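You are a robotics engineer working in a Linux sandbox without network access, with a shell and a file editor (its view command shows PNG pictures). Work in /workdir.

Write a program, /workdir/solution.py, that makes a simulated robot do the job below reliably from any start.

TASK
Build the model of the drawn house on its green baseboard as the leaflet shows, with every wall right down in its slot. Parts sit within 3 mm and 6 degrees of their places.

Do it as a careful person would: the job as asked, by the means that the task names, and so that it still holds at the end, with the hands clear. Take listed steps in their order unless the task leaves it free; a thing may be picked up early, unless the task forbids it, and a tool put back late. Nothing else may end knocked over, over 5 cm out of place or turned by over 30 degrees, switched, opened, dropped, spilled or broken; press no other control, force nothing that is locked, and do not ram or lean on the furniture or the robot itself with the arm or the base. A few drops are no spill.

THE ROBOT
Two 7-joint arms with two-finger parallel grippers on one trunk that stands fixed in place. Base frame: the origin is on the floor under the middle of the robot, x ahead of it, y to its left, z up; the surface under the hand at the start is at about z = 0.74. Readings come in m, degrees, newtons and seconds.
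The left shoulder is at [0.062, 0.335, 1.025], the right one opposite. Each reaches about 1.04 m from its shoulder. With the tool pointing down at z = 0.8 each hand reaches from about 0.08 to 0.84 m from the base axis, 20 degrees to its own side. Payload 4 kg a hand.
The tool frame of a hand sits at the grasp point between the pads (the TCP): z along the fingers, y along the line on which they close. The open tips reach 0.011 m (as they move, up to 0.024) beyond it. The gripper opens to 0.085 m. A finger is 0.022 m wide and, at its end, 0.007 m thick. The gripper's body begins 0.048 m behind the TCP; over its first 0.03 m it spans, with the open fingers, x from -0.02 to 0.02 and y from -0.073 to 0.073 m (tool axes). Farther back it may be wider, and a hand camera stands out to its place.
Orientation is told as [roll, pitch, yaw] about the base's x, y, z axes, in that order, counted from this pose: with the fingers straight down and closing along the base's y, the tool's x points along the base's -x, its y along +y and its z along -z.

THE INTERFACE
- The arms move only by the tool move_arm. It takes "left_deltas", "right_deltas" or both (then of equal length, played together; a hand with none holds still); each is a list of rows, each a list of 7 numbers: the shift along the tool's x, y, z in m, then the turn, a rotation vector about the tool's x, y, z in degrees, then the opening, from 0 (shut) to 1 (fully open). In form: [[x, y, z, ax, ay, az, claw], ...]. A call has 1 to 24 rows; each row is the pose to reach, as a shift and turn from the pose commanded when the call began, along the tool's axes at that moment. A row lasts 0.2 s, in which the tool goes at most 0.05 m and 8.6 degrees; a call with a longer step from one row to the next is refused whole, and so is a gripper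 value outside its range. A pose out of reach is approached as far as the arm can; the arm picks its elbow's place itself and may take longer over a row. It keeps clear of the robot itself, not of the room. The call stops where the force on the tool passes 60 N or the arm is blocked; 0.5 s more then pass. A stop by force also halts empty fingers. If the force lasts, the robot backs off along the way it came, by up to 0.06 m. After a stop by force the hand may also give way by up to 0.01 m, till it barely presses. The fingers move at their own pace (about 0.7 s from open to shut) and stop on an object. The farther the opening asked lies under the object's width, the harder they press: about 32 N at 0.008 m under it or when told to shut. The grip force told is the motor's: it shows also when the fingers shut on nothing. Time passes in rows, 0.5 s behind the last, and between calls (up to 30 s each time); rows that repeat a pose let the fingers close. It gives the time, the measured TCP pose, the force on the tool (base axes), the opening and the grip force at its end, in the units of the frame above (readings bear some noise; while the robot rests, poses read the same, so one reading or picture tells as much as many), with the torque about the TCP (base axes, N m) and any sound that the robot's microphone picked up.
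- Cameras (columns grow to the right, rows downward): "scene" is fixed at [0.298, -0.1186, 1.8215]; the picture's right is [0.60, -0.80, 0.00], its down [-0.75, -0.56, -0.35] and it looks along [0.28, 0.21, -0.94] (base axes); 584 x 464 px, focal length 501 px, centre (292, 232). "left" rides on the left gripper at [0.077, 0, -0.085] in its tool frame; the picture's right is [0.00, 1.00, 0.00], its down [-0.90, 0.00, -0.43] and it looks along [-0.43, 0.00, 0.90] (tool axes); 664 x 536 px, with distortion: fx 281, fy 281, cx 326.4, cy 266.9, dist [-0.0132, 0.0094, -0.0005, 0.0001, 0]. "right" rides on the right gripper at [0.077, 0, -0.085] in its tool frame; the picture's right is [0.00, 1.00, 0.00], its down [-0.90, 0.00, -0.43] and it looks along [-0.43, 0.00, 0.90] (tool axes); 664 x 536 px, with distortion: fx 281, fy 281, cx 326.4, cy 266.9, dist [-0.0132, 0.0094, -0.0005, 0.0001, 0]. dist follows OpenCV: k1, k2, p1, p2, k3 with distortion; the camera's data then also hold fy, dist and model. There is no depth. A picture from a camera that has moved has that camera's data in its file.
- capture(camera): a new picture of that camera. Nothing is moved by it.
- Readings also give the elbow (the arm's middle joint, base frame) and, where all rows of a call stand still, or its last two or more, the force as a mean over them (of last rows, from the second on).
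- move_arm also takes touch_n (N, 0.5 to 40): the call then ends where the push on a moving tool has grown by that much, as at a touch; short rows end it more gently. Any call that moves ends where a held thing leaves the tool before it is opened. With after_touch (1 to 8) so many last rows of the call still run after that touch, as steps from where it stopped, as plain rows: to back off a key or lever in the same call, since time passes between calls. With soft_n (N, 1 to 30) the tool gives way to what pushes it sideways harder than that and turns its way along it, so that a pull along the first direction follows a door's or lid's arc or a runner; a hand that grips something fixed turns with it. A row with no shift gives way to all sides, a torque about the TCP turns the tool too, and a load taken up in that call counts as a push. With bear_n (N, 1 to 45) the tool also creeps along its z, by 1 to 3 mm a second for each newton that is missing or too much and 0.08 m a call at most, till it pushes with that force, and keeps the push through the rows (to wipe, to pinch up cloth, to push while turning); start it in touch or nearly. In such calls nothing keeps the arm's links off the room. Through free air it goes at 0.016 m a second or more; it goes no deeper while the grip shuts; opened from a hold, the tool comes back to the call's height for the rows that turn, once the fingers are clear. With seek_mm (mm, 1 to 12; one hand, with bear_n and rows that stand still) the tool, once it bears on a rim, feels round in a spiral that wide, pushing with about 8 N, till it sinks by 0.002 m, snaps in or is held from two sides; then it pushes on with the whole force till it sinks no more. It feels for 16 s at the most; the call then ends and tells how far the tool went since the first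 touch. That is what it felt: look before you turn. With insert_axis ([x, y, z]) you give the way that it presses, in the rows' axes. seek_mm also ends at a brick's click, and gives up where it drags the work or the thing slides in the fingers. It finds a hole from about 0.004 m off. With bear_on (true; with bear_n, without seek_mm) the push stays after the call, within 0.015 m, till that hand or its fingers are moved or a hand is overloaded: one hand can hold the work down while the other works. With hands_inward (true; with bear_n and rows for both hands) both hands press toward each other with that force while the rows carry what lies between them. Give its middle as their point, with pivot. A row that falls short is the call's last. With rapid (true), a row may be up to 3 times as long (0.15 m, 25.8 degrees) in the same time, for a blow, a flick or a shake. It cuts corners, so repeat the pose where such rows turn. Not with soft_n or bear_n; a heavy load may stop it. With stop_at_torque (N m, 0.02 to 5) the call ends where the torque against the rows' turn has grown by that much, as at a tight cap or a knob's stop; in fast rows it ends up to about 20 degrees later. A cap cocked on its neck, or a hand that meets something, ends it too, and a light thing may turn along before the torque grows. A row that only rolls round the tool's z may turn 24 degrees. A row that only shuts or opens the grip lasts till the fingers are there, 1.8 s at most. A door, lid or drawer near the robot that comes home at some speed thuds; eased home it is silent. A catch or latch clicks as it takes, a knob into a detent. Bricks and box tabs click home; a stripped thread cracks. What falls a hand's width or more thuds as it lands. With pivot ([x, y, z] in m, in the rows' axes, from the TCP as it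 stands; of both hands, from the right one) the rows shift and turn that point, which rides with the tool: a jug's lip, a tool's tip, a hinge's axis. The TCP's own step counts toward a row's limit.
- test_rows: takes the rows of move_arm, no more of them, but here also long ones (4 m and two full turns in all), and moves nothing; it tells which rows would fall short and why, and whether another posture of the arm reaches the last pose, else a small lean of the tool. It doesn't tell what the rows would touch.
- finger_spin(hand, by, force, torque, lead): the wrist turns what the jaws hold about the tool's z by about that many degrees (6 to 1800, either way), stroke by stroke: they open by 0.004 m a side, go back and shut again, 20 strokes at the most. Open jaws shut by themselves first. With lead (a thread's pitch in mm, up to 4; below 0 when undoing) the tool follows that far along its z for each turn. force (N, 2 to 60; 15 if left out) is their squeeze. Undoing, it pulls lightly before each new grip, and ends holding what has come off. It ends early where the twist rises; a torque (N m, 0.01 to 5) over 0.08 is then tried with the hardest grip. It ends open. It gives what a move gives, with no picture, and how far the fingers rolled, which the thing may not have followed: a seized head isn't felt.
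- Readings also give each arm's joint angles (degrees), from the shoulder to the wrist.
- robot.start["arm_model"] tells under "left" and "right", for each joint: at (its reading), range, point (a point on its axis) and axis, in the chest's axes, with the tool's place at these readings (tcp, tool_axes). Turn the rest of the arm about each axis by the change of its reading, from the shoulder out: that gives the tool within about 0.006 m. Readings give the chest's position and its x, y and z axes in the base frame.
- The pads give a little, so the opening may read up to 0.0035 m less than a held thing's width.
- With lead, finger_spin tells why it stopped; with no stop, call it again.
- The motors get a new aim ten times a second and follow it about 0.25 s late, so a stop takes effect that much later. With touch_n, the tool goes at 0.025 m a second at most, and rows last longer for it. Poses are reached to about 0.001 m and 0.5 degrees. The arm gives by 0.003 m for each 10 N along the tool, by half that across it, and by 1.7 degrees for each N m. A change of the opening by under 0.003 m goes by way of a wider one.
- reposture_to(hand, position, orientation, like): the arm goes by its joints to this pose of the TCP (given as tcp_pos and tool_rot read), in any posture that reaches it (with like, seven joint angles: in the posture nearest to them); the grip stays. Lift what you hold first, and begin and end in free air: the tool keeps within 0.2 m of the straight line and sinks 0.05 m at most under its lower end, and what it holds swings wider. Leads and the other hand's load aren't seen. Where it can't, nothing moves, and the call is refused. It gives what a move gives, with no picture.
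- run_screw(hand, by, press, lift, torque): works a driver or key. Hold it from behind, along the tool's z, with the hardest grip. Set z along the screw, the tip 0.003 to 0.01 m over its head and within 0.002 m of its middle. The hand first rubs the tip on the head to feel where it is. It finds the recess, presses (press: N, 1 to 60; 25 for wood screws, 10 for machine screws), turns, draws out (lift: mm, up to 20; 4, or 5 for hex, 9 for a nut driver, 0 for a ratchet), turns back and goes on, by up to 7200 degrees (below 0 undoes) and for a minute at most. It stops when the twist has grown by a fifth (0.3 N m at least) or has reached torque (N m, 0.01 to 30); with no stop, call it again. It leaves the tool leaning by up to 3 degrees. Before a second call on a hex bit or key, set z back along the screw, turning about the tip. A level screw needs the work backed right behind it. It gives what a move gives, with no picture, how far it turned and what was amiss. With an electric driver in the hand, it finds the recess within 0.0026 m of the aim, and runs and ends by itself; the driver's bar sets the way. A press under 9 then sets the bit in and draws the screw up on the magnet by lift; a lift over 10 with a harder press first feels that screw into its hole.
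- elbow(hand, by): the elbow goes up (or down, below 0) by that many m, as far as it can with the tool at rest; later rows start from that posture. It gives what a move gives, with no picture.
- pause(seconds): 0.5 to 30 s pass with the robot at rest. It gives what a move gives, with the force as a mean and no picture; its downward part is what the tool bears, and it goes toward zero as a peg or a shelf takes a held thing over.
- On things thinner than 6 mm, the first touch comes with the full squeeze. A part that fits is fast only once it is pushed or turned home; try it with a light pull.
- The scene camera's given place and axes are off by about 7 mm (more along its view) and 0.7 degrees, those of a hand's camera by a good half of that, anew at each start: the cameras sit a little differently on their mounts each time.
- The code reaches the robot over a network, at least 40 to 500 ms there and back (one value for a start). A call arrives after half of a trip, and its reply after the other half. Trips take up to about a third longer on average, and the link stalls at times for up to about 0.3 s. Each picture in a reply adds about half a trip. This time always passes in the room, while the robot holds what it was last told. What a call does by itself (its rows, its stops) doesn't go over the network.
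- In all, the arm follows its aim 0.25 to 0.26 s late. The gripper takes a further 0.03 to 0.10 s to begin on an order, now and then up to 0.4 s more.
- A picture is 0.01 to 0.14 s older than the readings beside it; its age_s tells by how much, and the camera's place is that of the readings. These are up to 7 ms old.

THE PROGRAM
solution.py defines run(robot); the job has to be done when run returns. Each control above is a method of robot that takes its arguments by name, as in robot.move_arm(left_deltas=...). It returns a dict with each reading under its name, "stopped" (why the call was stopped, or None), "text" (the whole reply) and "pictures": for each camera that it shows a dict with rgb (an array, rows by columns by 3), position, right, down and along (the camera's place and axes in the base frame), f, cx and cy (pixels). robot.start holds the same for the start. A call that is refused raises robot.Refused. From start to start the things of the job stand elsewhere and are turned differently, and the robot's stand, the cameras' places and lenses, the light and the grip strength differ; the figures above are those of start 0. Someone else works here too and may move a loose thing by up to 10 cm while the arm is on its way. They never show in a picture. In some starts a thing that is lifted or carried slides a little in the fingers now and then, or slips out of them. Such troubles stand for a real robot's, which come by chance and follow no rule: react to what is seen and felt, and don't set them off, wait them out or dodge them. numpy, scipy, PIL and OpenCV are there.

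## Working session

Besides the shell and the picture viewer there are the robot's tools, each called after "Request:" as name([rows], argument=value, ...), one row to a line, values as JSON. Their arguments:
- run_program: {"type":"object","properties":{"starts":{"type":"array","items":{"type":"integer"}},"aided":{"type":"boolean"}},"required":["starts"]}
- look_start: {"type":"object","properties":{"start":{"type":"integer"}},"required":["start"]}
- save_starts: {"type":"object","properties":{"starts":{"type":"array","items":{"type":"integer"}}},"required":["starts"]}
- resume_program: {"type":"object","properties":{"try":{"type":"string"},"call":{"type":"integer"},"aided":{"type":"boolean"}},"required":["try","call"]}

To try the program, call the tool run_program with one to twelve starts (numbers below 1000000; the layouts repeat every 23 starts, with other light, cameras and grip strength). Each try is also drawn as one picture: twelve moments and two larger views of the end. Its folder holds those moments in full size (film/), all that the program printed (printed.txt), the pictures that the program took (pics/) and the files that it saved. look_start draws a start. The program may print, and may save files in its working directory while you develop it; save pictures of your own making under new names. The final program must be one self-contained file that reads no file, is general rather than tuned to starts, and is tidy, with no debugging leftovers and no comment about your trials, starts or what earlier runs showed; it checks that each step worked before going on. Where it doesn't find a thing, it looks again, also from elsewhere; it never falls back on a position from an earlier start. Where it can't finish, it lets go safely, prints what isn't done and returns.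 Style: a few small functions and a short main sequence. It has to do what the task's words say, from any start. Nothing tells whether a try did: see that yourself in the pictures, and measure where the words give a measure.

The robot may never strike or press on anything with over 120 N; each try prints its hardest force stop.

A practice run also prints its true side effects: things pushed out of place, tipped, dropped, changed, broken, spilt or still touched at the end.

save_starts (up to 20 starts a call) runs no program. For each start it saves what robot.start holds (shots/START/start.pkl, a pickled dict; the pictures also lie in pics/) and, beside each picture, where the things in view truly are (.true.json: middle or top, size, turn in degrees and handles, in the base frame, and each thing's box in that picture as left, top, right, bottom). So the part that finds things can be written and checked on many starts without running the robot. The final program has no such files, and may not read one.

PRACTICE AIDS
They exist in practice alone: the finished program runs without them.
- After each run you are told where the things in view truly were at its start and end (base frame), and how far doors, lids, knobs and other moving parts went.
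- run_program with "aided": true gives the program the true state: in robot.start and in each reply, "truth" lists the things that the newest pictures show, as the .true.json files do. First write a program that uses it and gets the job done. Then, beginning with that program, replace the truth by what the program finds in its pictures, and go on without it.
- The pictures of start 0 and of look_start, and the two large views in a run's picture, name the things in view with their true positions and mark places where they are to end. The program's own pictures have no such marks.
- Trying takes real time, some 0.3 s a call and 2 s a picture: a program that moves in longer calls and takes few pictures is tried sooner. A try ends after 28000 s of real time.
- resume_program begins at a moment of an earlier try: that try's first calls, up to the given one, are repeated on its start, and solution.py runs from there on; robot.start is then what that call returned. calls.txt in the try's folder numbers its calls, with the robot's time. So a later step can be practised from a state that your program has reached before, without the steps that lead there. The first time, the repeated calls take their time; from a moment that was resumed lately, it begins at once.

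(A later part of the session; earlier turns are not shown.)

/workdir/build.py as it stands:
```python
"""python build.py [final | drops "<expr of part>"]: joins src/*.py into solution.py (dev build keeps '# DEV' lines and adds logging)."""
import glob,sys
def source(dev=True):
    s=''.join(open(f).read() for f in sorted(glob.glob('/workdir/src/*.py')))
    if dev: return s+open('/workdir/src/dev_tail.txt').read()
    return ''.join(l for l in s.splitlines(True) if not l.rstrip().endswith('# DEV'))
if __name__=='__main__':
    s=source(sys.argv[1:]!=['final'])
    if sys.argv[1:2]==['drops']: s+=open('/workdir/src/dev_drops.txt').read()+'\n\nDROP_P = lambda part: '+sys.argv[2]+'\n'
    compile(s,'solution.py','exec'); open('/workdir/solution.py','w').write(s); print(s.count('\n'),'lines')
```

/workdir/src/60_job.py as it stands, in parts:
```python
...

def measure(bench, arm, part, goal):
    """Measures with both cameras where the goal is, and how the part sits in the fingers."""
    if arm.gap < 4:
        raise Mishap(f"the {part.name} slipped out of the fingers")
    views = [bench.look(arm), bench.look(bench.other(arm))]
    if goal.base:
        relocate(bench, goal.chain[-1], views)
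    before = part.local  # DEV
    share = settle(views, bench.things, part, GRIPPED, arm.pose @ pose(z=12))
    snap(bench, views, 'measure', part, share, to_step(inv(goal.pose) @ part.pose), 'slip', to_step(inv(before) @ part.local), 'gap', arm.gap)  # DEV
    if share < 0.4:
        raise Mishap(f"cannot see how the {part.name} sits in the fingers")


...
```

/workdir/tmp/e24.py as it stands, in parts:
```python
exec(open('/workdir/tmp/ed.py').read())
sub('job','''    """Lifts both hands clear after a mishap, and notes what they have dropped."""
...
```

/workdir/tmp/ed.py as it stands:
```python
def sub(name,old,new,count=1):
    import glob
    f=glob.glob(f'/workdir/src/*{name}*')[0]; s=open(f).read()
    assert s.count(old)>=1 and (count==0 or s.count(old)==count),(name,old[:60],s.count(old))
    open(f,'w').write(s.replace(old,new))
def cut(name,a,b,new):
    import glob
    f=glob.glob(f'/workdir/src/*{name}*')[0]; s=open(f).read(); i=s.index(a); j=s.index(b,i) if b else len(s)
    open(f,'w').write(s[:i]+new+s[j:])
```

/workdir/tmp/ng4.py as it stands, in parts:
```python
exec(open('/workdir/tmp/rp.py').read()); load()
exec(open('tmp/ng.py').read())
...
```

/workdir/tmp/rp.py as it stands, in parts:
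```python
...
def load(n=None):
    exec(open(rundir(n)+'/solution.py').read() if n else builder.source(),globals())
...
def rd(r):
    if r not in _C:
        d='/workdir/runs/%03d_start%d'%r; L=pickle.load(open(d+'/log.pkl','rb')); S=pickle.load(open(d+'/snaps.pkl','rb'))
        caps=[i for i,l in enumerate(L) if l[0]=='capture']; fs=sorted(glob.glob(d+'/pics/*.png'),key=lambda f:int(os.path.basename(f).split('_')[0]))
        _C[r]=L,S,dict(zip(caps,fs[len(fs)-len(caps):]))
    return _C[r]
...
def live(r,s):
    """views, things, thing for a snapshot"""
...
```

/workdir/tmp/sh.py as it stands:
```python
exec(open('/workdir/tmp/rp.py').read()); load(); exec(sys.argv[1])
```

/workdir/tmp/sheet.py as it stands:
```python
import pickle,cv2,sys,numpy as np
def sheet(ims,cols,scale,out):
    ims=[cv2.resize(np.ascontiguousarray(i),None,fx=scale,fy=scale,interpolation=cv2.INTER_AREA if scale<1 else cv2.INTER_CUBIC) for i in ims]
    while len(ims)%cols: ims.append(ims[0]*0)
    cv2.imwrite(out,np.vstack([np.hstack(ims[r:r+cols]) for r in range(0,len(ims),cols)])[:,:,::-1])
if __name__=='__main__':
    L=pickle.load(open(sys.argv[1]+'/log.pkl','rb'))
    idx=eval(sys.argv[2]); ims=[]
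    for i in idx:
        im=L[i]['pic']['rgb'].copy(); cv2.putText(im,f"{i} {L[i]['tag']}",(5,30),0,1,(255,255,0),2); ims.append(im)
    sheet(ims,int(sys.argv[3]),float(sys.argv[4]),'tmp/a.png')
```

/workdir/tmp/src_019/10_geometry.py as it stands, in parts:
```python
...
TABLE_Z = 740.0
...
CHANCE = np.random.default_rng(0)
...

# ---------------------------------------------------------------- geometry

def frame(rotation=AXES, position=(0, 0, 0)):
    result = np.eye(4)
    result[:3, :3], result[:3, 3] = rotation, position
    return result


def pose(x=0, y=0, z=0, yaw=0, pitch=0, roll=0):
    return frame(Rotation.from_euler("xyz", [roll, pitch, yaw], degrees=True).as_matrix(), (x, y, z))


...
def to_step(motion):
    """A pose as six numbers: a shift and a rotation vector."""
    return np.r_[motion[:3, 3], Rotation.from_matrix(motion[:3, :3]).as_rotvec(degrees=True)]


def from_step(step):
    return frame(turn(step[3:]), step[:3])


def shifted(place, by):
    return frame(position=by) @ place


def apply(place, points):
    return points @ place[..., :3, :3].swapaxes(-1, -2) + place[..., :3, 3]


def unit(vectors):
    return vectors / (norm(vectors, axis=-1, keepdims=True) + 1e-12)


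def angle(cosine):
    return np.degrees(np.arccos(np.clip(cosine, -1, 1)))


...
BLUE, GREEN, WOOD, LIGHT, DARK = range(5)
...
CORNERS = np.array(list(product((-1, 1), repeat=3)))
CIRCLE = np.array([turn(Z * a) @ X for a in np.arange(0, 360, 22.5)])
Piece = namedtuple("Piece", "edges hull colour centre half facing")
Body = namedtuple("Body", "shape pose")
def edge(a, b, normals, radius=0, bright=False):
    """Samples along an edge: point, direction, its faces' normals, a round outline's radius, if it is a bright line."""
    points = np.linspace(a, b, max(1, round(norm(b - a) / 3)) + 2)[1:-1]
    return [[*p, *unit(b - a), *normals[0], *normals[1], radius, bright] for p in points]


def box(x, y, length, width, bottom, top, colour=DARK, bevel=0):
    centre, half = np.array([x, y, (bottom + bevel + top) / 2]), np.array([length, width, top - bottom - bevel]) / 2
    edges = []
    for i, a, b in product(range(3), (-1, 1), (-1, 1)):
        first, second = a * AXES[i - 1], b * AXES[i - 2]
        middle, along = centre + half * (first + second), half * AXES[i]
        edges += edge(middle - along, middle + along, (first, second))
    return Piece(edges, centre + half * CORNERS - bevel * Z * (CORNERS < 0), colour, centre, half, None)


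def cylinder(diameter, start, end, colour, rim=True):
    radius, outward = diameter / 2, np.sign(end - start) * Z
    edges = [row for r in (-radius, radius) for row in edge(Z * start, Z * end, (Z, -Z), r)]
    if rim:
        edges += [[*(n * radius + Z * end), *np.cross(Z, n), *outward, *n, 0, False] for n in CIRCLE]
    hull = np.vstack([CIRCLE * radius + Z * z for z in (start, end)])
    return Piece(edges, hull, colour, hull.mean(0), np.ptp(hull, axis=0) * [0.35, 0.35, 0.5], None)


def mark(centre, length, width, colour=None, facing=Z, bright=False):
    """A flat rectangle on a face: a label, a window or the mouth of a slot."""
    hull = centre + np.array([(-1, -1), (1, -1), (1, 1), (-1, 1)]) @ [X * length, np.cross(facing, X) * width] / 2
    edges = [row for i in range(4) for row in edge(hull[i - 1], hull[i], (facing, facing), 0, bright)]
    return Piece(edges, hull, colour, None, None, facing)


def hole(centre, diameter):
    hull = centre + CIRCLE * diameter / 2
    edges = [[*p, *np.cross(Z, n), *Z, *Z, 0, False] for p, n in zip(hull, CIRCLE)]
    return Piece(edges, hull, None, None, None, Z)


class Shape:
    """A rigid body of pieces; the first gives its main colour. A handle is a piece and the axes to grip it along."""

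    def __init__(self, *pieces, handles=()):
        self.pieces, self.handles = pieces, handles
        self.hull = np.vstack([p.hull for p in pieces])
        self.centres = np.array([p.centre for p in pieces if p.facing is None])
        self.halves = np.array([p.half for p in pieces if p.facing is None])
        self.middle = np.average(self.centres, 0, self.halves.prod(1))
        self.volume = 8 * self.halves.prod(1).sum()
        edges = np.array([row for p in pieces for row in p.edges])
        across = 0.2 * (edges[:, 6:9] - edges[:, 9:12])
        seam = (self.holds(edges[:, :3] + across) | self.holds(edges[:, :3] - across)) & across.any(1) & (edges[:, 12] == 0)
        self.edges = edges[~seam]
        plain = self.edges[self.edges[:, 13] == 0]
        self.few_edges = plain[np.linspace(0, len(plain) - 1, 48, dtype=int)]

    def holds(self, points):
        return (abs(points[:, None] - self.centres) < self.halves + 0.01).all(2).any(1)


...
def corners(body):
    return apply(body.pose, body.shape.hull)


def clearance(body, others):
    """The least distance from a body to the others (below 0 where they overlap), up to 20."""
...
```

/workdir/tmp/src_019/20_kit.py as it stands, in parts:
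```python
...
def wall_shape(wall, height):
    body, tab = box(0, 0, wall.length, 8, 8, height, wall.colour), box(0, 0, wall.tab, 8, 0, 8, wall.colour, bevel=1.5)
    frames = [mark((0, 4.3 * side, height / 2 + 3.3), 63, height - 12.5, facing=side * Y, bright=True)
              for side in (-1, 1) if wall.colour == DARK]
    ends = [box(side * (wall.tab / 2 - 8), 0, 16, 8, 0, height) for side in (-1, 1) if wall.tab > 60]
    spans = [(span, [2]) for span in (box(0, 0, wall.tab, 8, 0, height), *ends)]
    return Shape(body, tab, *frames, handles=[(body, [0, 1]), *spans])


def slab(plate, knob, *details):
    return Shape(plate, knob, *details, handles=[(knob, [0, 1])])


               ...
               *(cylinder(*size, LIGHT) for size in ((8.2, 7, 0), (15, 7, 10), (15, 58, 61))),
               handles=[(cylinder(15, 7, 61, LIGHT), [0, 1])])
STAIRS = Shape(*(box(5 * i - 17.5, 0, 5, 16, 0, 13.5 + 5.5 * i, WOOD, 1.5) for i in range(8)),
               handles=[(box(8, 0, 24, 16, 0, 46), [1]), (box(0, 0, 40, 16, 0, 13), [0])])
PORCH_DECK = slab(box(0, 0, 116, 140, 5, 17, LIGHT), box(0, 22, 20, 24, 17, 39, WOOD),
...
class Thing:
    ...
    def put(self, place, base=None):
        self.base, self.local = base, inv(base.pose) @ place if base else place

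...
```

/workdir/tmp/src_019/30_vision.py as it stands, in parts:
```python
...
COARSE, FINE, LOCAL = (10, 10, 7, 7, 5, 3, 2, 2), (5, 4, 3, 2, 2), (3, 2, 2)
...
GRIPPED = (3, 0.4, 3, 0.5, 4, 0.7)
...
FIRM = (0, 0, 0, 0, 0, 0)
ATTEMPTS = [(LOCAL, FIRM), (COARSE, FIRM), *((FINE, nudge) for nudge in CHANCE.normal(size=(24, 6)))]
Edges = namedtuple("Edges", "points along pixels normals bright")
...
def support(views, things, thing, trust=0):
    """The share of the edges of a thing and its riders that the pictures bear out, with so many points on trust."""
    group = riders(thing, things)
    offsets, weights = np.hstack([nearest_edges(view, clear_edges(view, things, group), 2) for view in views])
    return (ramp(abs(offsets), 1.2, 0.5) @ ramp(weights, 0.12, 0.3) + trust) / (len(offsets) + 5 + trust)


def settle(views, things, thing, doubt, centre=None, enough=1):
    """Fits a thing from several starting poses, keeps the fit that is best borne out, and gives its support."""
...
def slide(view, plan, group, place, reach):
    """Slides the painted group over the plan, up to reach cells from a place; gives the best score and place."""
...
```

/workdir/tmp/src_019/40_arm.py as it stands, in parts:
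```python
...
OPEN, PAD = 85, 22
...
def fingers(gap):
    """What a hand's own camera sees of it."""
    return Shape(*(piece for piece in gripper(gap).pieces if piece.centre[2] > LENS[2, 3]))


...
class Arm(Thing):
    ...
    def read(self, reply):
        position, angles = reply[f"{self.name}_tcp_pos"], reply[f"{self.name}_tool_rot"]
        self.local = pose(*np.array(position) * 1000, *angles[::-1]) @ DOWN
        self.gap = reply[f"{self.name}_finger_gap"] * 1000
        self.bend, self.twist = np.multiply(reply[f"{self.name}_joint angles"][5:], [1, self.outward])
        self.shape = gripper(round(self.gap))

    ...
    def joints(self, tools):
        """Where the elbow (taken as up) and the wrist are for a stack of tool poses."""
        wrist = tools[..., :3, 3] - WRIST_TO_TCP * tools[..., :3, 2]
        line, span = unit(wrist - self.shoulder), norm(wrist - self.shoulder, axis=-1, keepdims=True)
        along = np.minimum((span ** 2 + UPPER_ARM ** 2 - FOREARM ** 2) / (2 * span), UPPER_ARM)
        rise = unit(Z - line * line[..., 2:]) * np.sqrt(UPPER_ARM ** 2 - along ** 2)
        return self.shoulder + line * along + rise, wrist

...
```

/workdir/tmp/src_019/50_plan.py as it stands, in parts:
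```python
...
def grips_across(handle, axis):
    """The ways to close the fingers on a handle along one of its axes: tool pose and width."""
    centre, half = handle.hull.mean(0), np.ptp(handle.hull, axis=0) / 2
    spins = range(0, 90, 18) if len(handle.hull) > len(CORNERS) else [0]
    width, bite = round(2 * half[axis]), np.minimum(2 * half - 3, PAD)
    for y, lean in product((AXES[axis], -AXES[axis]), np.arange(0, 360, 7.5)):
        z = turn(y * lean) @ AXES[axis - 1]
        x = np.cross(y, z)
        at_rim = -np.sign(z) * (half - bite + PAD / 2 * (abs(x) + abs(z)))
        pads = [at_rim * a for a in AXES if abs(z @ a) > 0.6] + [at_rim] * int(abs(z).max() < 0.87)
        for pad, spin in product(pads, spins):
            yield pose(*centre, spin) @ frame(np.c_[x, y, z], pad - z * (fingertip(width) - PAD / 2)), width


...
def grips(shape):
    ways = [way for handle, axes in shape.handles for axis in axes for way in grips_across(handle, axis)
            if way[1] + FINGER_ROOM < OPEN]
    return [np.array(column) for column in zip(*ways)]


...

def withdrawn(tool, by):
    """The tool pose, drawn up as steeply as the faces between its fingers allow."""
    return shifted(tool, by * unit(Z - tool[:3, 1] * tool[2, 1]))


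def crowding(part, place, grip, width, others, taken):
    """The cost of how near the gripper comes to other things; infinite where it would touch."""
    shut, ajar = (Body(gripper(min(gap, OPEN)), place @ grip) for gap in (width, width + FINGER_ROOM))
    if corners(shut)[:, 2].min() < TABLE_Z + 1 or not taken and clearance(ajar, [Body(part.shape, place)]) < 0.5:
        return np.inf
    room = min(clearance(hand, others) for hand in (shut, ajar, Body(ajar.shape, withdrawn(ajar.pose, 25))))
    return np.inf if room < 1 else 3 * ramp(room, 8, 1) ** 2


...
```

```bash
cd /workdir && cat > tmp/e25.py <<'EOF'
exec(open('/workdir/tmp/ed.py').read())
# cylinders as three boxes
sub('geometry','Piece = namedtuple("Piece", "edges hull colour centre half facing")','Piece = namedtuple("Piece", "edges hull colour centre halves facing")\nHandle = namedtuple("Handle", "piece axes most_lean", defaults=[180])')
sub('geometry',"colour, centre, half, None)","colour, centre, [half], None)")
sub('geometry',"    return Piece(edges, hull, colour, hull.mean(0), np.ptp(hull, axis=0) * [0.35, 0.35, 0.5], None)","    return Piece(edges, hull, colour, hull.mean(0), CIRCLE[1:4] * radius + abs(end - start) / 2 * Z, None)")
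sub('geometry',"return Piece(edges, hull, colour, None, None, facing)","return Piece(edges, hull, colour, centre, [], facing)")
sub('geometry',"return Piece(edges, hull, None, None, None, Z)","return Piece(edges, hull, None, centre, [], Z)")
sub('geometry',"[p.centre for p in pieces if p.facing is None]","[p.centre for p in pieces for _ in p.halves]")
sub('geometry',"[p.half for p in pieces if p.facing is None]","[half for p in pieces for half in p.halves]")
sub('geometry','"""A rigid body of pieces; the first gives its main colour. A handle is a piece and the axes to grip it along."""','"""A rigid body of pieces, of which the first gives its main colour, and the handles to grip it by."""')
sub('kit',"spans = [(span, [2]) for","spans = [Handle(span, [2]) for")
sub('kit',"handles=[(body, [0, 1]), *spans]","handles=[Handle(body, [0, 1]), *spans]")
sub('kit',"handles=[(knob, [0, 1])]","handles=[Handle(knob, [0, 1])]")
sub('kit',"handles=[(cylinder(15, 7, 61, LIGHT), [0, 1])]","handles=[Handle(cylinder(15, 7, 47, LIGHT), [0, 1], 23), Handle(cylinder(12.4, 33, 54, LIGHT), [0, 1])]")
sub('kit',"handles=[(box(8, 0, 24, 16, 0, 46), [1]), (box(0, 0, 40, 16, 0, 13), [0])]","handles=[Handle(box(8, 0, 24, 16, 0, 46), [1]), Handle(box(0, 0, 40, 16, 0, 13), [0])]")
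sub('plan',"""    centre, half = handle.hull.mean(0), np.ptp(handle.hull, axis=0) / 2
    spins = range(0, 90, 18) if len(handle.hull) > len(CORNERS) else [0]
    width, bite = round(2 * half[axis]), np.minimum(2 * half - 3, PAD)
""","""    hull = handle.piece.hull
    centre, half = hull.mean(0), np.ptp(hull, axis=0) / 2
    spins = range(0, 90, 18) if len(hull) > len(CORNERS) else [0]
    width, bite = round(2 * half[axis]), np.minimum(2 * half - np.clip(half / 3, 2, 3), PAD)
""")
sub('plan',"""        x = np.cross(y, z)
""","""        if angle(-z[2]) > handle.most_lean:
            continue
        x = np.cross(y, z)
""")
sub('plan',"for handle, axes in shape.handles for axis in axes for way","for handle in shape.handles for axis in handle.axes for way")
sub('plan',"""    if corners(shut)[:, 2].min() < TABLE_Z + 1 or not taken and clearance(ajar, [Body(part.shape, place)]) < 0.5:
        return np.inf
""","""    itself = [Body(part.shape, place)]
    fits = taken or clearance(ajar, itself) > 0.5 and clearance(shut, itself) > -0.5
    if not fits or corners(shut)[:, 2].min() < TABLE_Z + 1:
        return np.inf
""")
sub('plan','''def withdrawn(tool, by):
    """The tool pose, drawn up as steeply as the faces between its fingers allow."""
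    return shifted(tool, by * unit(Z - tool[:3, 1] * tool[2, 1]))
''','''def uphill(tool):
    """The steepest direction along the faces of the fingers."""
    return unit(Z - tool[:3, 1] * tool[2, 1])


def withdrawn(tool, by):
    return shifted(tool, by * uphill(tool))
''')
# slides
sub('vision',"ATTEMPTS = [(LOCAL, FIRM), (COARSE, FIRM), *((FINE, nudge) for nudge in CHANCE.normal(size=(24, 6)))]","""NUDGES = [*CHANCE.normal(size=(24, 6)), *((0, 0, sag, 0, 0, 0) for sag in range(1, 7))]
ATTEMPTS = [(LOCAL, FIRM), (COARSE, FIRM), *((FINE, nudge) for nudge in NUDGES)]""")
sub('job',"    share = settle(views, bench.things, part, GRIPPED, arm.pose @ pose(z=12))\n","    share = settle(views, bench.things, part, GRIPPED, hanging_frame(arm.pose))\n")
sub('job',"def measure(",'''def hanging_frame(tool):
    """A frame between the pads, with y across them and z the way that a part would slide."""
    across, down = tool[:3, 1], -uphill(tool)
    return frame(np.c_[np.cross(across, down), across, down], apply(tool, 12 * Z))


def measure(''')
# real elbow
sub('arm',"""        self.gap = reply[f"{self.name}_finger_gap"] * 1000
""","""        self.gap, self.elbow = reply[f"{self.name}_finger_gap"] * 1000, np.array(reply[f"{self.name}_elbow"]) * 1000
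""")
sub('arm',"""tools[..., :3, 3]
        return np.vstack([*np.linspace(elbow, wrist, 4)""","""tools[..., :3, 3]
        elbow += self.elbow - self.joints(self.pose)[0]
        return np.vstack([*np.linspace(elbow, wrist, 4)""")
EOF
python tmp/e25.py && cat > tmp/sl.py <<'EOF'
exec(open('/workdir/tmp/rp.py').read()); load()
cv2.setNumThreads(1)
rng=np.random.default_rng(int(sys.argv[1])); T=[]
for d in sorted(glob.glob('runs/01[269]_*/snaps.pkl')):
    r=(int(d[5:8]),int(d.split('start')[1].split('/')[0]))
    if r!=(19,81): T+=[(r,s) for s in rd(r)[1] if s['what']=='measure' and 'column' not in s['name']]
bad=0;n=0
for k in rng.permutation(len(T))[:int(sys.argv[2])]:
    r,s=T[k]; views,things,t=live(r,s); P=t.pose; s0=support(views,things,t); sag=rng.uniform(5,16)
    H=hanging_frame(t.base.pose); t.put(H@from_step([rng.normal()*1,0,-sag,0,rng.normal()*1.5,0])@inv(H)@P,t.base)
    sh=settle(views,things,t,GRIPPED,H); e=to_step(inv(P)@t.pose); n+=1
    if norm(e[:3])>1.0: bad+=1; print(r,s['i'],s['name'],'ref %.2f got %.2f sag %.1f'%(s0,sh,sag),e.round(1),flush=True)
print(bad,'of',n)
EOF
export OMP_NUM_THREADS=1 OPENBLAS_NUM_THREADS=1; (python tmp/sl.py 1 90 > tmp/sl1.txt &) ; python tmp/sl.py 2 90; sleep 15; cat tmp/sl1.txt
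```

```text
0 of 90
0 of 90
```

```bash
cd /workdir && cat > tmp/e26.py <<'EOF'
exec(open('/workdir/tmp/ed.py').read())
sub('geometry',"    return [[*p, *unit(b - a), *normals[0], *normals[1], radius, bright] for p in points]","    return np.c_[points, np.tile([*unit(b - a), *normals[0], *normals[1], radius, bright], (len(points), 1))]")
sub('geometry',"        edges += edge(middle - along, middle + along, (first, second))","        edges.append(edge(middle - along, middle + along, (first, second)))")
sub('geometry',"    edges = [row for r in (-radius, radius) for row in edge(Z * start, Z * end, (Z, -Z), r)]","    edges = [edge(Z * start, Z * end, (Z, -Z), side * radius) for side in (-1, 1)]")
sub('geometry',"    edges = [row for i in range(4) for row in edge(hull[i - 1], hull[i], (facing, facing), 0, bright)]","    edges = [edge(hull[i - 1], hull[i], (facing, facing), 0, bright) for i in range(4)]")
sub('geometry',"        edges = np.array([row for p in pieces for row in p.edges])","        edges = np.vstack([rows for p in pieces for rows in p.edges])")
EOF
python tmp/e26.py && python tmp/mem.py | sed -n '1p;7p' && python tmp/sh.py "
ims=[]
for r,i,n in [((12,30),268,'right column'),((19,89),457,'right column'),((12,24),235,'left column')]:
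    views,things,t=live(r,snapat(r,i,n)); P=t.pose
    sh=settle(views,things,t,(3,.6,3,2,4,2),hanging_frame(t.base.pose)); H=hanging_frame(t.base.pose); print(sh,to_step(inv(H)@t.pose@inv(P)@H).round(1))
    for v in views:
        im=draw(v,[t],t.middle,55,640,dots=False); e=clear_edges(v,things,[t]); o,w=nearest_edges(v,e,2); c=v.pixels(t.middle); sc=640/110
        for u,nn,a,b in zip(e.pixels,e.normals,o,w):
            q=((u-c+55)*sc).astype(int); cv2.circle(im,tuple(q),2,(0,255,0) if b>.15 and abs(a)<.8 else (255,0,0),-1); cv2.line(im,tuple(q),tuple((q+nn*a*sc).astype(int)),(255,255,0))
        ims.append(im)
sheet(ims[::2]+ims[1::2],3,0.9,'/workdir/tmp/a.png')"
```

```text
loaded 153 MB peak 153 now 42 shared
discover 425 MB peak 323 now 53 shared
0.6710581214735029 [ 0.2  0.5 -0.6 -1.1 -2.6 -0.1]
0.6550850567158181 [ 1.5 -0.1 -2.1 -1.1 -1.7 -0. ]
0.7347353198216344 [ 0.3 -0.2 -0.2  1.3  0.8  0.1]
```

View /workdir/tmp/a.png

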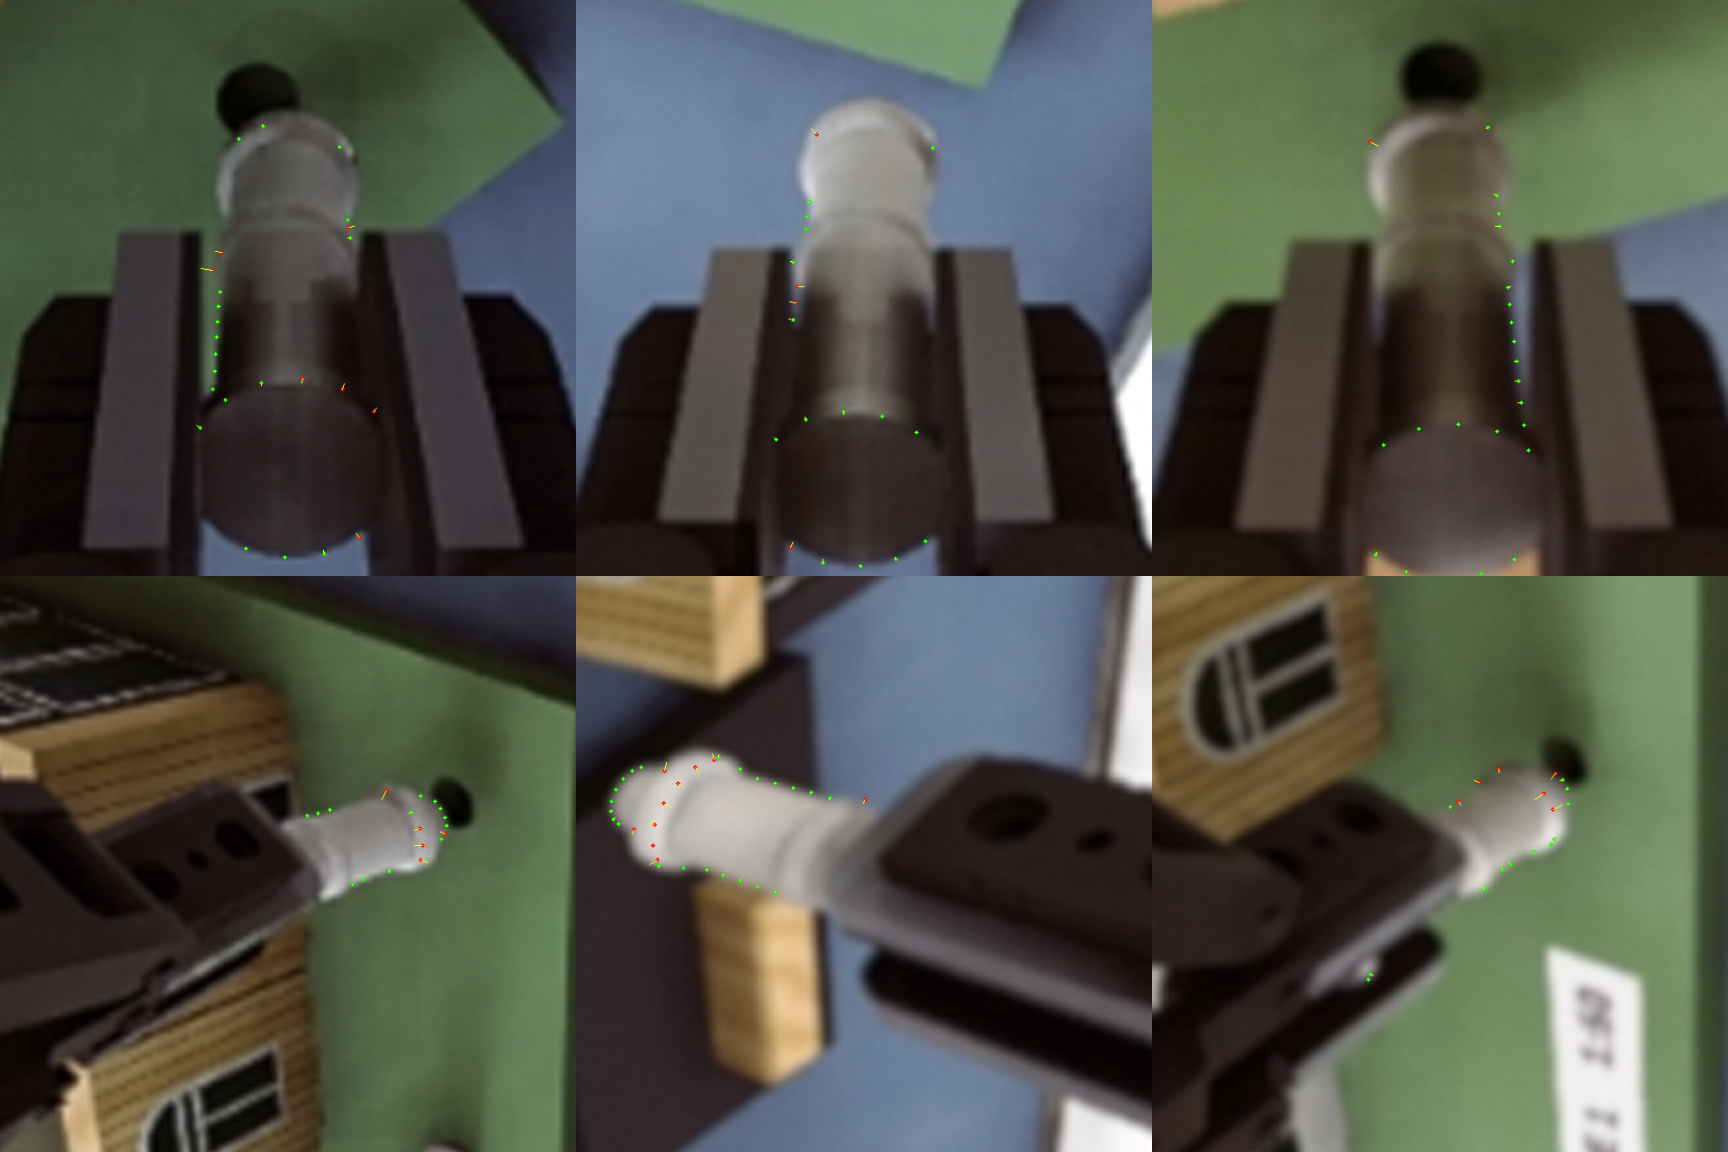

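```bash
cd /workdir && ls && ls src && wc -l src/* && cat src/10_* src/20_*
```

```text
build.py
pics
runs
shots
solution.py
src
start0
tmp
10_geometry.py
20_kit.py
30_vision.py
35_search.py
40_arm.py
50_plan.py
60_job.py
dev_drops.txt
dev_tail.txt
  200 src/10_geometry.py
  138 src/20_kit.py
  242 src/30_vision.py
  111 src/35_search.py
  170 src/40_arm.py
  205 src/50_plan.py
  469 src/60_job.py
   29 src/dev_drops.txt
   81 src/dev_tail.txt
 1645 total
"""Builds the model house on its green baseboard, in the order of the leaflet.

Every part is a small model of boxes and cylinders. The models are matched to the hand cameras'
pictures, first by colour and then by their edges, and they also serve to choose grips that touch
nothing else. Lengths are in millimetres, angles in degrees, and poses are 4 x 4 matrices.
"""
from collections import namedtuple
from functools import cached_property, lru_cache
from itertools import product

import cv2
import numpy as np
from numpy.linalg import inv, norm
from scipy.spatial import cKDTree
from scipy.spatial.distance import cdist
from scipy.spatial.transform import Rotation

TABLE_Z = 740.0
X, Y, Z = AXES = np.eye(3)
CHANCE = np.random.default_rng(0)


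class Mishap(Exception):
    """A step did not work out."""


# ---------------------------------------------------------------- geometry

def frame(rotation=AXES, position=(0, 0, 0)):
    result = np.eye(4)
    result[:3, :3], result[:3, 3] = rotation, position
    return result


def pose(x=0, y=0, z=0, yaw=0, pitch=0, roll=0):
    return frame(Rotation.from_euler("xyz", [roll, pitch, yaw], degrees=True).as_matrix(), (x, y, z))


def turn(vector):
    return Rotation.from_rotvec(vector, degrees=True).as_matrix()


def to_step(motion):
    """A pose as six numbers: a shift and a rotation vector."""
    return np.r_[motion[:3, 3], Rotation.from_matrix(motion[:3, :3]).as_rotvec(degrees=True)]


def from_step(step):
    return frame(turn(step[3:]), step[:3])


def shifted(place, by):
    return frame(position=by) @ place


def apply(place, points):
    return points @ place[..., :3, :3].swapaxes(-1, -2) + place[..., :3, 3]


def unit(vectors):
    return vectors / (norm(vectors, axis=-1, keepdims=True) + 1e-12)


def angle(cosine):
    return np.degrees(np.arccos(np.clip(cosine, -1, 1)))


def swing(start, end):
    """The shortest turn from one direction to another, as a rotation vector."""
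    return unit(np.cross(start, end)) * angle(unit(start) @ unit(end))


def distinct(places, spacing, count):
    """The first so many poses that differ from each other."""
    kept = []
    for place in places:
        if len(kept) < count and all(norm(to_step(inv(other) @ place)) > spacing for other in kept):
            kept.append(place)
    return kept


def ramp(value, zero, one):
    return np.clip((value - zero) / (one - zero), 0, 1)


# ---------------------------------------------------------------- shapes

BLUE, GREEN, WOOD, LIGHT, DARK = range(5)
WIDE = 999.0
CORNERS = np.array(list(product((-1, 1), repeat=3)))
CIRCLE = np.array([turn(Z * a) @ X for a in np.arange(0, 360, 22.5)])
Piece = namedtuple("Piece", "edges hull colour centre halves facing")
Handle = namedtuple("Handle", "piece axes most_lean", defaults=[180])
Body = namedtuple("Body", "shape pose")


def edge(a, b, normals, radius=0, bright=False):
    """Samples along an edge: point, direction, its faces' normals, a round outline's radius, if it is a bright line."""
    points = np.linspace(a, b, max(1, round(norm(b - a) / 3)) + 2)[1:-1]
    return np.c_[points, np.tile([*unit(b - a), *normals[0], *normals[1], radius, bright], (len(points), 1))]


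def box(x, y, length, width, bottom, top, colour=DARK, bevel=0):
    centre, half = np.array([x, y, (bottom + bevel + top) / 2]), np.array([length, width, top - bottom - bevel]) / 2
    edges = []
    for i, a, b in product(range(3), (-1, 1), (-1, 1)):
        first, second = a * AXES[i - 1], b * AXES[i - 2]
        middle, along = centre + half * (first + second), half * AXES[i]
        edges.append(edge(middle - along, middle + along, (first, second)))
    return Piece(edges, centre + half * CORNERS - bevel * Z * (CORNERS < 0), colour, centre, [half], None)


def cylinder(diameter, start, end, colour, rim=True):
    radius, outward = diameter / 2, np.sign(end - start) * Z
    edges = [edge(Z * start, Z * end, (Z, -Z), side * radius) for side in (-1, 1)]
    if rim:
        edges += [[*(n * radius + Z * end), *np.cross(Z, n), *outward, *n, 0, False] for n in CIRCLE]
    hull = np.vstack([CIRCLE * radius + Z * z for z in (start, end)])
    return Piece(edges, hull, colour, hull.mean(0), CIRCLE[1:4] * radius + abs(end - start) / 2 * Z, None)


def mark(centre, length, width, colour=None, facing=Z, bright=False):
    """A flat rectangle on a face: a label, a window or the mouth of a slot."""
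    hull = centre + np.array([(-1, -1), (1, -1), (1, 1), (-1, 1)]) @ [X * length, np.cross(facing, X) * width] / 2
    edges = [edge(hull[i - 1], hull[i], (facing, facing), 0, bright) for i in range(4)]
    return Piece(edges, hull, colour, centre, [], facing)


def hole(centre, diameter):
    hull = centre + CIRCLE * diameter / 2
    edges = [[*p, *np.cross(Z, n), *Z, *Z, 0, False] for p, n in zip(hull, CIRCLE)]
    return Piece(edges, hull, None, centre, [], Z)


class Shape:
    """A rigid body of pieces, of which the first gives its main colour, and the handles to grip it by."""

    def __init__(self, *pieces, handles=()):
        self.pieces, self.handles = pieces, handles
        self.hull = np.vstack([p.hull for p in pieces])
        self.centres = np.array([p.centre for p in pieces for _ in p.halves])
        self.halves = np.array([half for p in pieces for half in p.halves])
        self.middle = np.average(self.centres, 0, self.halves.prod(1))
        self.volume = 8 * self.halves.prod(1).sum()
        edges = np.vstack([rows for p in pieces for rows in p.edges])
        across = 0.2 * (edges[:, 6:9] - edges[:, 9:12])
        seam = (self.holds(edges[:, :3] + across) | self.holds(edges[:, :3] - across)) & across.any(1) & (edges[:, 12] == 0)
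        self.edges = edges[~seam]
        plain = self.edges[self.edges[:, 13] == 0]
        self.few_edges = plain[np.linspace(0, len(plain) - 1, 48, dtype=int)]

    def holds(self, points):
        return (abs(points[:, None] - self.centres) < self.halves + 0.01).all(2).any(1)


class Solids:
    """The boxes of several bodies, for distances and lines of sight."""

    def __init__(self, bodies):
        frames = [(inv(body.pose), body.shape) for body in bodies]
        self.rotations = np.array([f[:3, :3] for f, shape in frames for _ in shape.centres])
        self.offsets = np.vstack([f[:3, 3] - shape.centres for f, shape in frames])[..., None]
        self.halves = np.vstack([shape.halves for _, shape in frames])[..., None]
        self.owners = [body for body in bodies for _ in body.shape.centres]

    def distance(self, points):
        outside = abs(self.rotations @ points.T + self.offsets) - self.halves
        return (norm(np.maximum(outside, 0), axis=1) + np.minimum(outside.max(1), 0)).min(0)

    def entry(self, starts, ends, margin=0):
        """How far from each start to its end (0 to 1) the first box is met; 1 where none is."""
        start, ray = self.rotations @ starts.T + self.offsets, self.rotations @ (ends - starts).T + 1e-9
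        middle, spread = -start / ray, (self.halves + margin) / abs(ray)
        enters, leaves = np.clip((middle - spread).max(1), 0, 1), (middle + spread).min(1)
        return np.where(enters < leaves, enters, 1).min(0)

    def hide(self, points, eye, owner):
        """Which of the owner's points cannot be seen from the eye."""
        return self.entry(points, eye, np.array([-0.1 if o is owner else 1.0 for o in self.owners])[:, None, None]) < 1

    def heights(self, grid, eye):
        """At what height the lines of sight from the eye to a grid on the table end."""
        rows = [self.entry(np.broadcast_to(eye, row.shape), row) for row in grid]
        return eye[2] + np.array(rows) * (TABLE_Z - eye[2])


def corners(body):
    return apply(body.pose, body.shape.hull)


def clearance(body, others):
    """The least distance from a body to the others (below 0 where they overlap), up to 20."""
    low, high = corners(body).min(0) - 20, corners(body).max(0) + 20
    near = [o for o in others if (corners(o).max(0) > low).all() and (corners(o).min(0) < high).all()]
    if not near:
        return 20.0
    own, theirs = (np.vstack([apply(b.pose, b.shape.edges[:, :3]) for b in group]) for group in ([body], near))
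    return min(20.0, Solids(near).distance(own).min(), Solids([body]).distance(theirs).min())


# ---------------------------------------------------------------- the kit

Wall = namedtuple("Wall", "length tab colour in_rack in_house")
GROUND_WALLS = {
    "tall glazed wall": Wall(70, 56, DARK, (61, -75), (110, 24, 90)),
    "short plain wall": Wall(70, 50, LIGHT, (61, 125), (14, 24, 90)),
    "arched door wall": Wall(57, 43, WOOD, (61, 25), (85.5, -16, 0)),
    "arched window wall": Wall(46, 32, WOOD, (61, -125), (33, -16, 0)),
    "long plain wall": Wall(104, 88, LIGHT, (-61, -25), (62, 64, 0)),
    "wing end wall": Wall(34, 22, LIGHT, (61, -25), (-106, 34, 90)),
    "wing window wall": Wall(119, 103, LIGHT, (-61, -125), (-50.5, 12, 0)),
    "wing back wall": Wall(119, 96, LIGHT, (-61, 25), (-50.5, 56, 0)),
}
UPPER_WALLS = {
    "low glazed wall": Wall(70, 44, DARK, (61, 75), (48, 22, 90)),
    "short upper wall": Wall(70, 38, LIGHT, (-61, 125), (-48, 22, 90)),
    "long boarded wall": Wall(104, 80, WOOD, (-61, -75), (0, -18, 0)),
    "long upper wall": Wall(104, 72, LIGHT, (-61, 75), (0, 62, 0)),
}
COLUMNS = {"left column": (-25, (20, -56)), "right column": (25, (104, -56))}


def slots(walls, z):
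    sizes = [(9, w.tab + 1) if w.in_house[2] else (w.tab + 1, 9) for w in walls.values()]
    return [mark((*w.in_house[:2], z), *size) for w, size in zip(walls.values(), sizes)]


def wall_shape(wall, height):
    body, tab = box(0, 0, wall.length, 8, 8, height, wall.colour), box(0, 0, wall.tab, 8, 0, 8, wall.colour, bevel=1.5)
    frames = [mark((0, 4.3 * side, height / 2 + 3.3), 63, height - 12.5, facing=side * Y, bright=True)
              for side in (-1, 1) if wall.colour == DARK]
    ends = [box(side * (wall.tab / 2 - 8), 0, 16, 8, 0, height) for side in (-1, 1) if wall.tab > 60]
    spans = [Handle(span, [2]) for span in (box(0, 0, wall.tab, 8, 0, height), *ends)]
    return Shape(body, tab, *frames, handles=[Handle(body, [0, 1]), *spans])


def slab(plate, knob, *details):
    return Shape(plate, knob, *details, handles=[Handle(knob, [0, 1])])


BOARD = Shape(box(0, 0, 260, 164, 0, 18, GREEN), mark((-68, -60, 18), 90, 20, LIGHT), mark((62, 24, 18), 41, 17),
              *slots(GROUND_WALLS, 18), *(hole((*place, 18), 9.6) for _, place in COLUMNS.values()))
RACK = Shape(box(-9, 0, 236, 286, 0, 14, WOOD),
             *(mark((*wall.in_rack, 14), wall.tab + 4, 10) for wall in (GROUND_WALLS | UPPER_WALLS).values()))
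HOLDER = Shape(box(0, 0, 90, 36, 0, 14, WOOD), *(hole((x, 0, 14), 9.6) for x, _ in COLUMNS.values()))
COLUMN = Shape(*(cylinder(*size, LIGHT, rim=False) for size in ((12.4, 10, 27), (14, 27, 30), (12.4, 30, 58))),
               *(cylinder(*size, LIGHT) for size in ((8.2, 7, 0), (15, 7, 10), (15, 58, 61))),
               handles=[Handle(cylinder(15, 7, 47, LIGHT), [0, 1], 23), Handle(cylinder(12.4, 33, 54, LIGHT), [0, 1])])
STAIRS = Shape(*(box(5 * i - 17.5, 0, 5, 16, 0, 13.5 + 5.5 * i, WOOD, 1.5) for i in range(8)),
               handles=[Handle(box(8, 0, 24, 16, 0, 46), [1]), Handle(box(0, 0, 40, 16, 0, 13), [0])])
PORCH_DECK = slab(box(0, 0, 116, 140, 5, 17, LIGHT), box(0, 22, 20, 24, 17, 39, WOOD),
                  box(0, 22, 87, 71, 0, 5, LIGHT), *slots(UPPER_WALLS, 17))
WING_DECK = slab(box(0, 0, 118.5, 74, 5, 17), box(6.75, 9, 56, 14, 17, 32, WOOD), box(6.75, 9, 103, 35, 0, 5))
WING_ROOF = slab(box(0, 0, 112, 58, 7, 12, LIGHT), box(0, 0, 36, 16, 12, 26, LIGHT),
                 box(0, 0, 56, 14, 0, 7, LIGHT), mark((0, 0, 26), 31.7, 11.7, DARK))
MAIN_ROOF = slab(box(0, 0, 110, 94, 5, 11), cylinder(24, 11, 28, LIGHT), box(0, 0, 87, 71, 0, 5))
STOREY = Shape(box(0, 0, 116, 52, 0, 40, LIGHT), mark((0, 0, 40), 57, 15),
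               *(mark((22 * i, 26 * side, 22), 15.5, 17.5, DARK, side * Y) for i in range(-2, 3) for side in (-1, 1)),
               handles=[(box(0, 0, 116, 52, 0, 40), [1, 2])])


class Thing:
    """A shape that rides on its base (a thing or a hand), or stands by itself; local is None while it is lost."""

    def __init__(self, name, shape, base=None, local=None):
        self.name, self.shape, self.base, self.local = name, shape, base, local
        self.last_seen = self.origin = None

    @property
    def known(self):
        return self.local is not None and (self.base is None or self.base.known)

    @property
    def pose(self):
        return self.base.pose @ self.local if self.base else self.local

    @property
    def middle(self):
        return apply(self.pose, self.shape.middle)

    @property
    def chain(self):
        """The thing itself, then all that it rides on."""
        return [self] + (self.base.chain if self.base else [])

    def put(self, place, base=None):
        self.base, self.local = base, inv(base.pose) @ place if base else place

    def lose(self):
        self.last_seen = self.pose
        self.put(None)


class Part(Thing):
    """A thing that belongs at a place on its seat, goes in by some depth and fits in so many ways round."""

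    def __init__(self, name, shape, seat, place, depth, ways, base=None, local=None):
        super().__init__(name, shape, base, local)
        self.seat, self.depth = seat, depth
        self.places = np.array([place @ pose(yaw=360 * i / ways) for i in range(ways)])
        self.origin = base and self.whereabouts()

    def whereabouts(self):
        return Thing(self.name, self.shape, self.base, self.local)

    @property
    def in_place(self):
        if self.base is not self.seat:
            return False
        offset = apply(self.local, self.shape.middle) - apply(self.places[0], self.shape.middle)
        return norm(offset[:2]) < 2 and offset[2] < 1.5 and angle(self.local[2, 2]) < 3


def wall_parts(walls, height, rack, seat, foot):
    return [Part(name, wall_shape(w, height), seat, pose(*w.in_house[:2], foot, w.in_house[2]), 7, 2,
                 rack, pose(*w.in_rack, 7)) for name, w in walls.items()]


def make_kit():
    """The board, the rack and the column holder, and then the parts in the leaflet's order."""
    board, rack, holder = Thing("baseboard", BOARD), Thing("wall rack", RACK), Thing("column holder", HOLDER)
    wing_deck = Part("wing deck", WING_DECK, board, pose(-55.75, 25, 67), 5, 1)
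    porch_deck = Part("porch deck", PORCH_DECK, board, pose(62, 2, 67), 5, 1)
    storey = Part("wing storey", STOREY, wing_deck, pose(6.75, 9, 17), 15, 2)
    return [board, rack, holder], [
        Part("staircase", STAIRS, board, pose(62, 24, 10), 8, 1),
        *wall_parts(GROUND_WALLS, 61, rack, board, 11),
        *(Part(name, COLUMN, board, pose(*place, 11), 7, 16, holder, pose(x, 0, 7))
          for name, (x, place) in COLUMNS.items()),
        wing_deck,
        porch_deck,
        *wall_parts(UPPER_WALLS, 55, rack, porch_deck, 10),
        storey,
        Part("wing roof", WING_ROOF, storey, pose(0, 0, 33), 7, 2),
        Part("main roof", MAIN_ROOF, porch_deck, pose(0, 22, 60), 5, 2),
    ]
```

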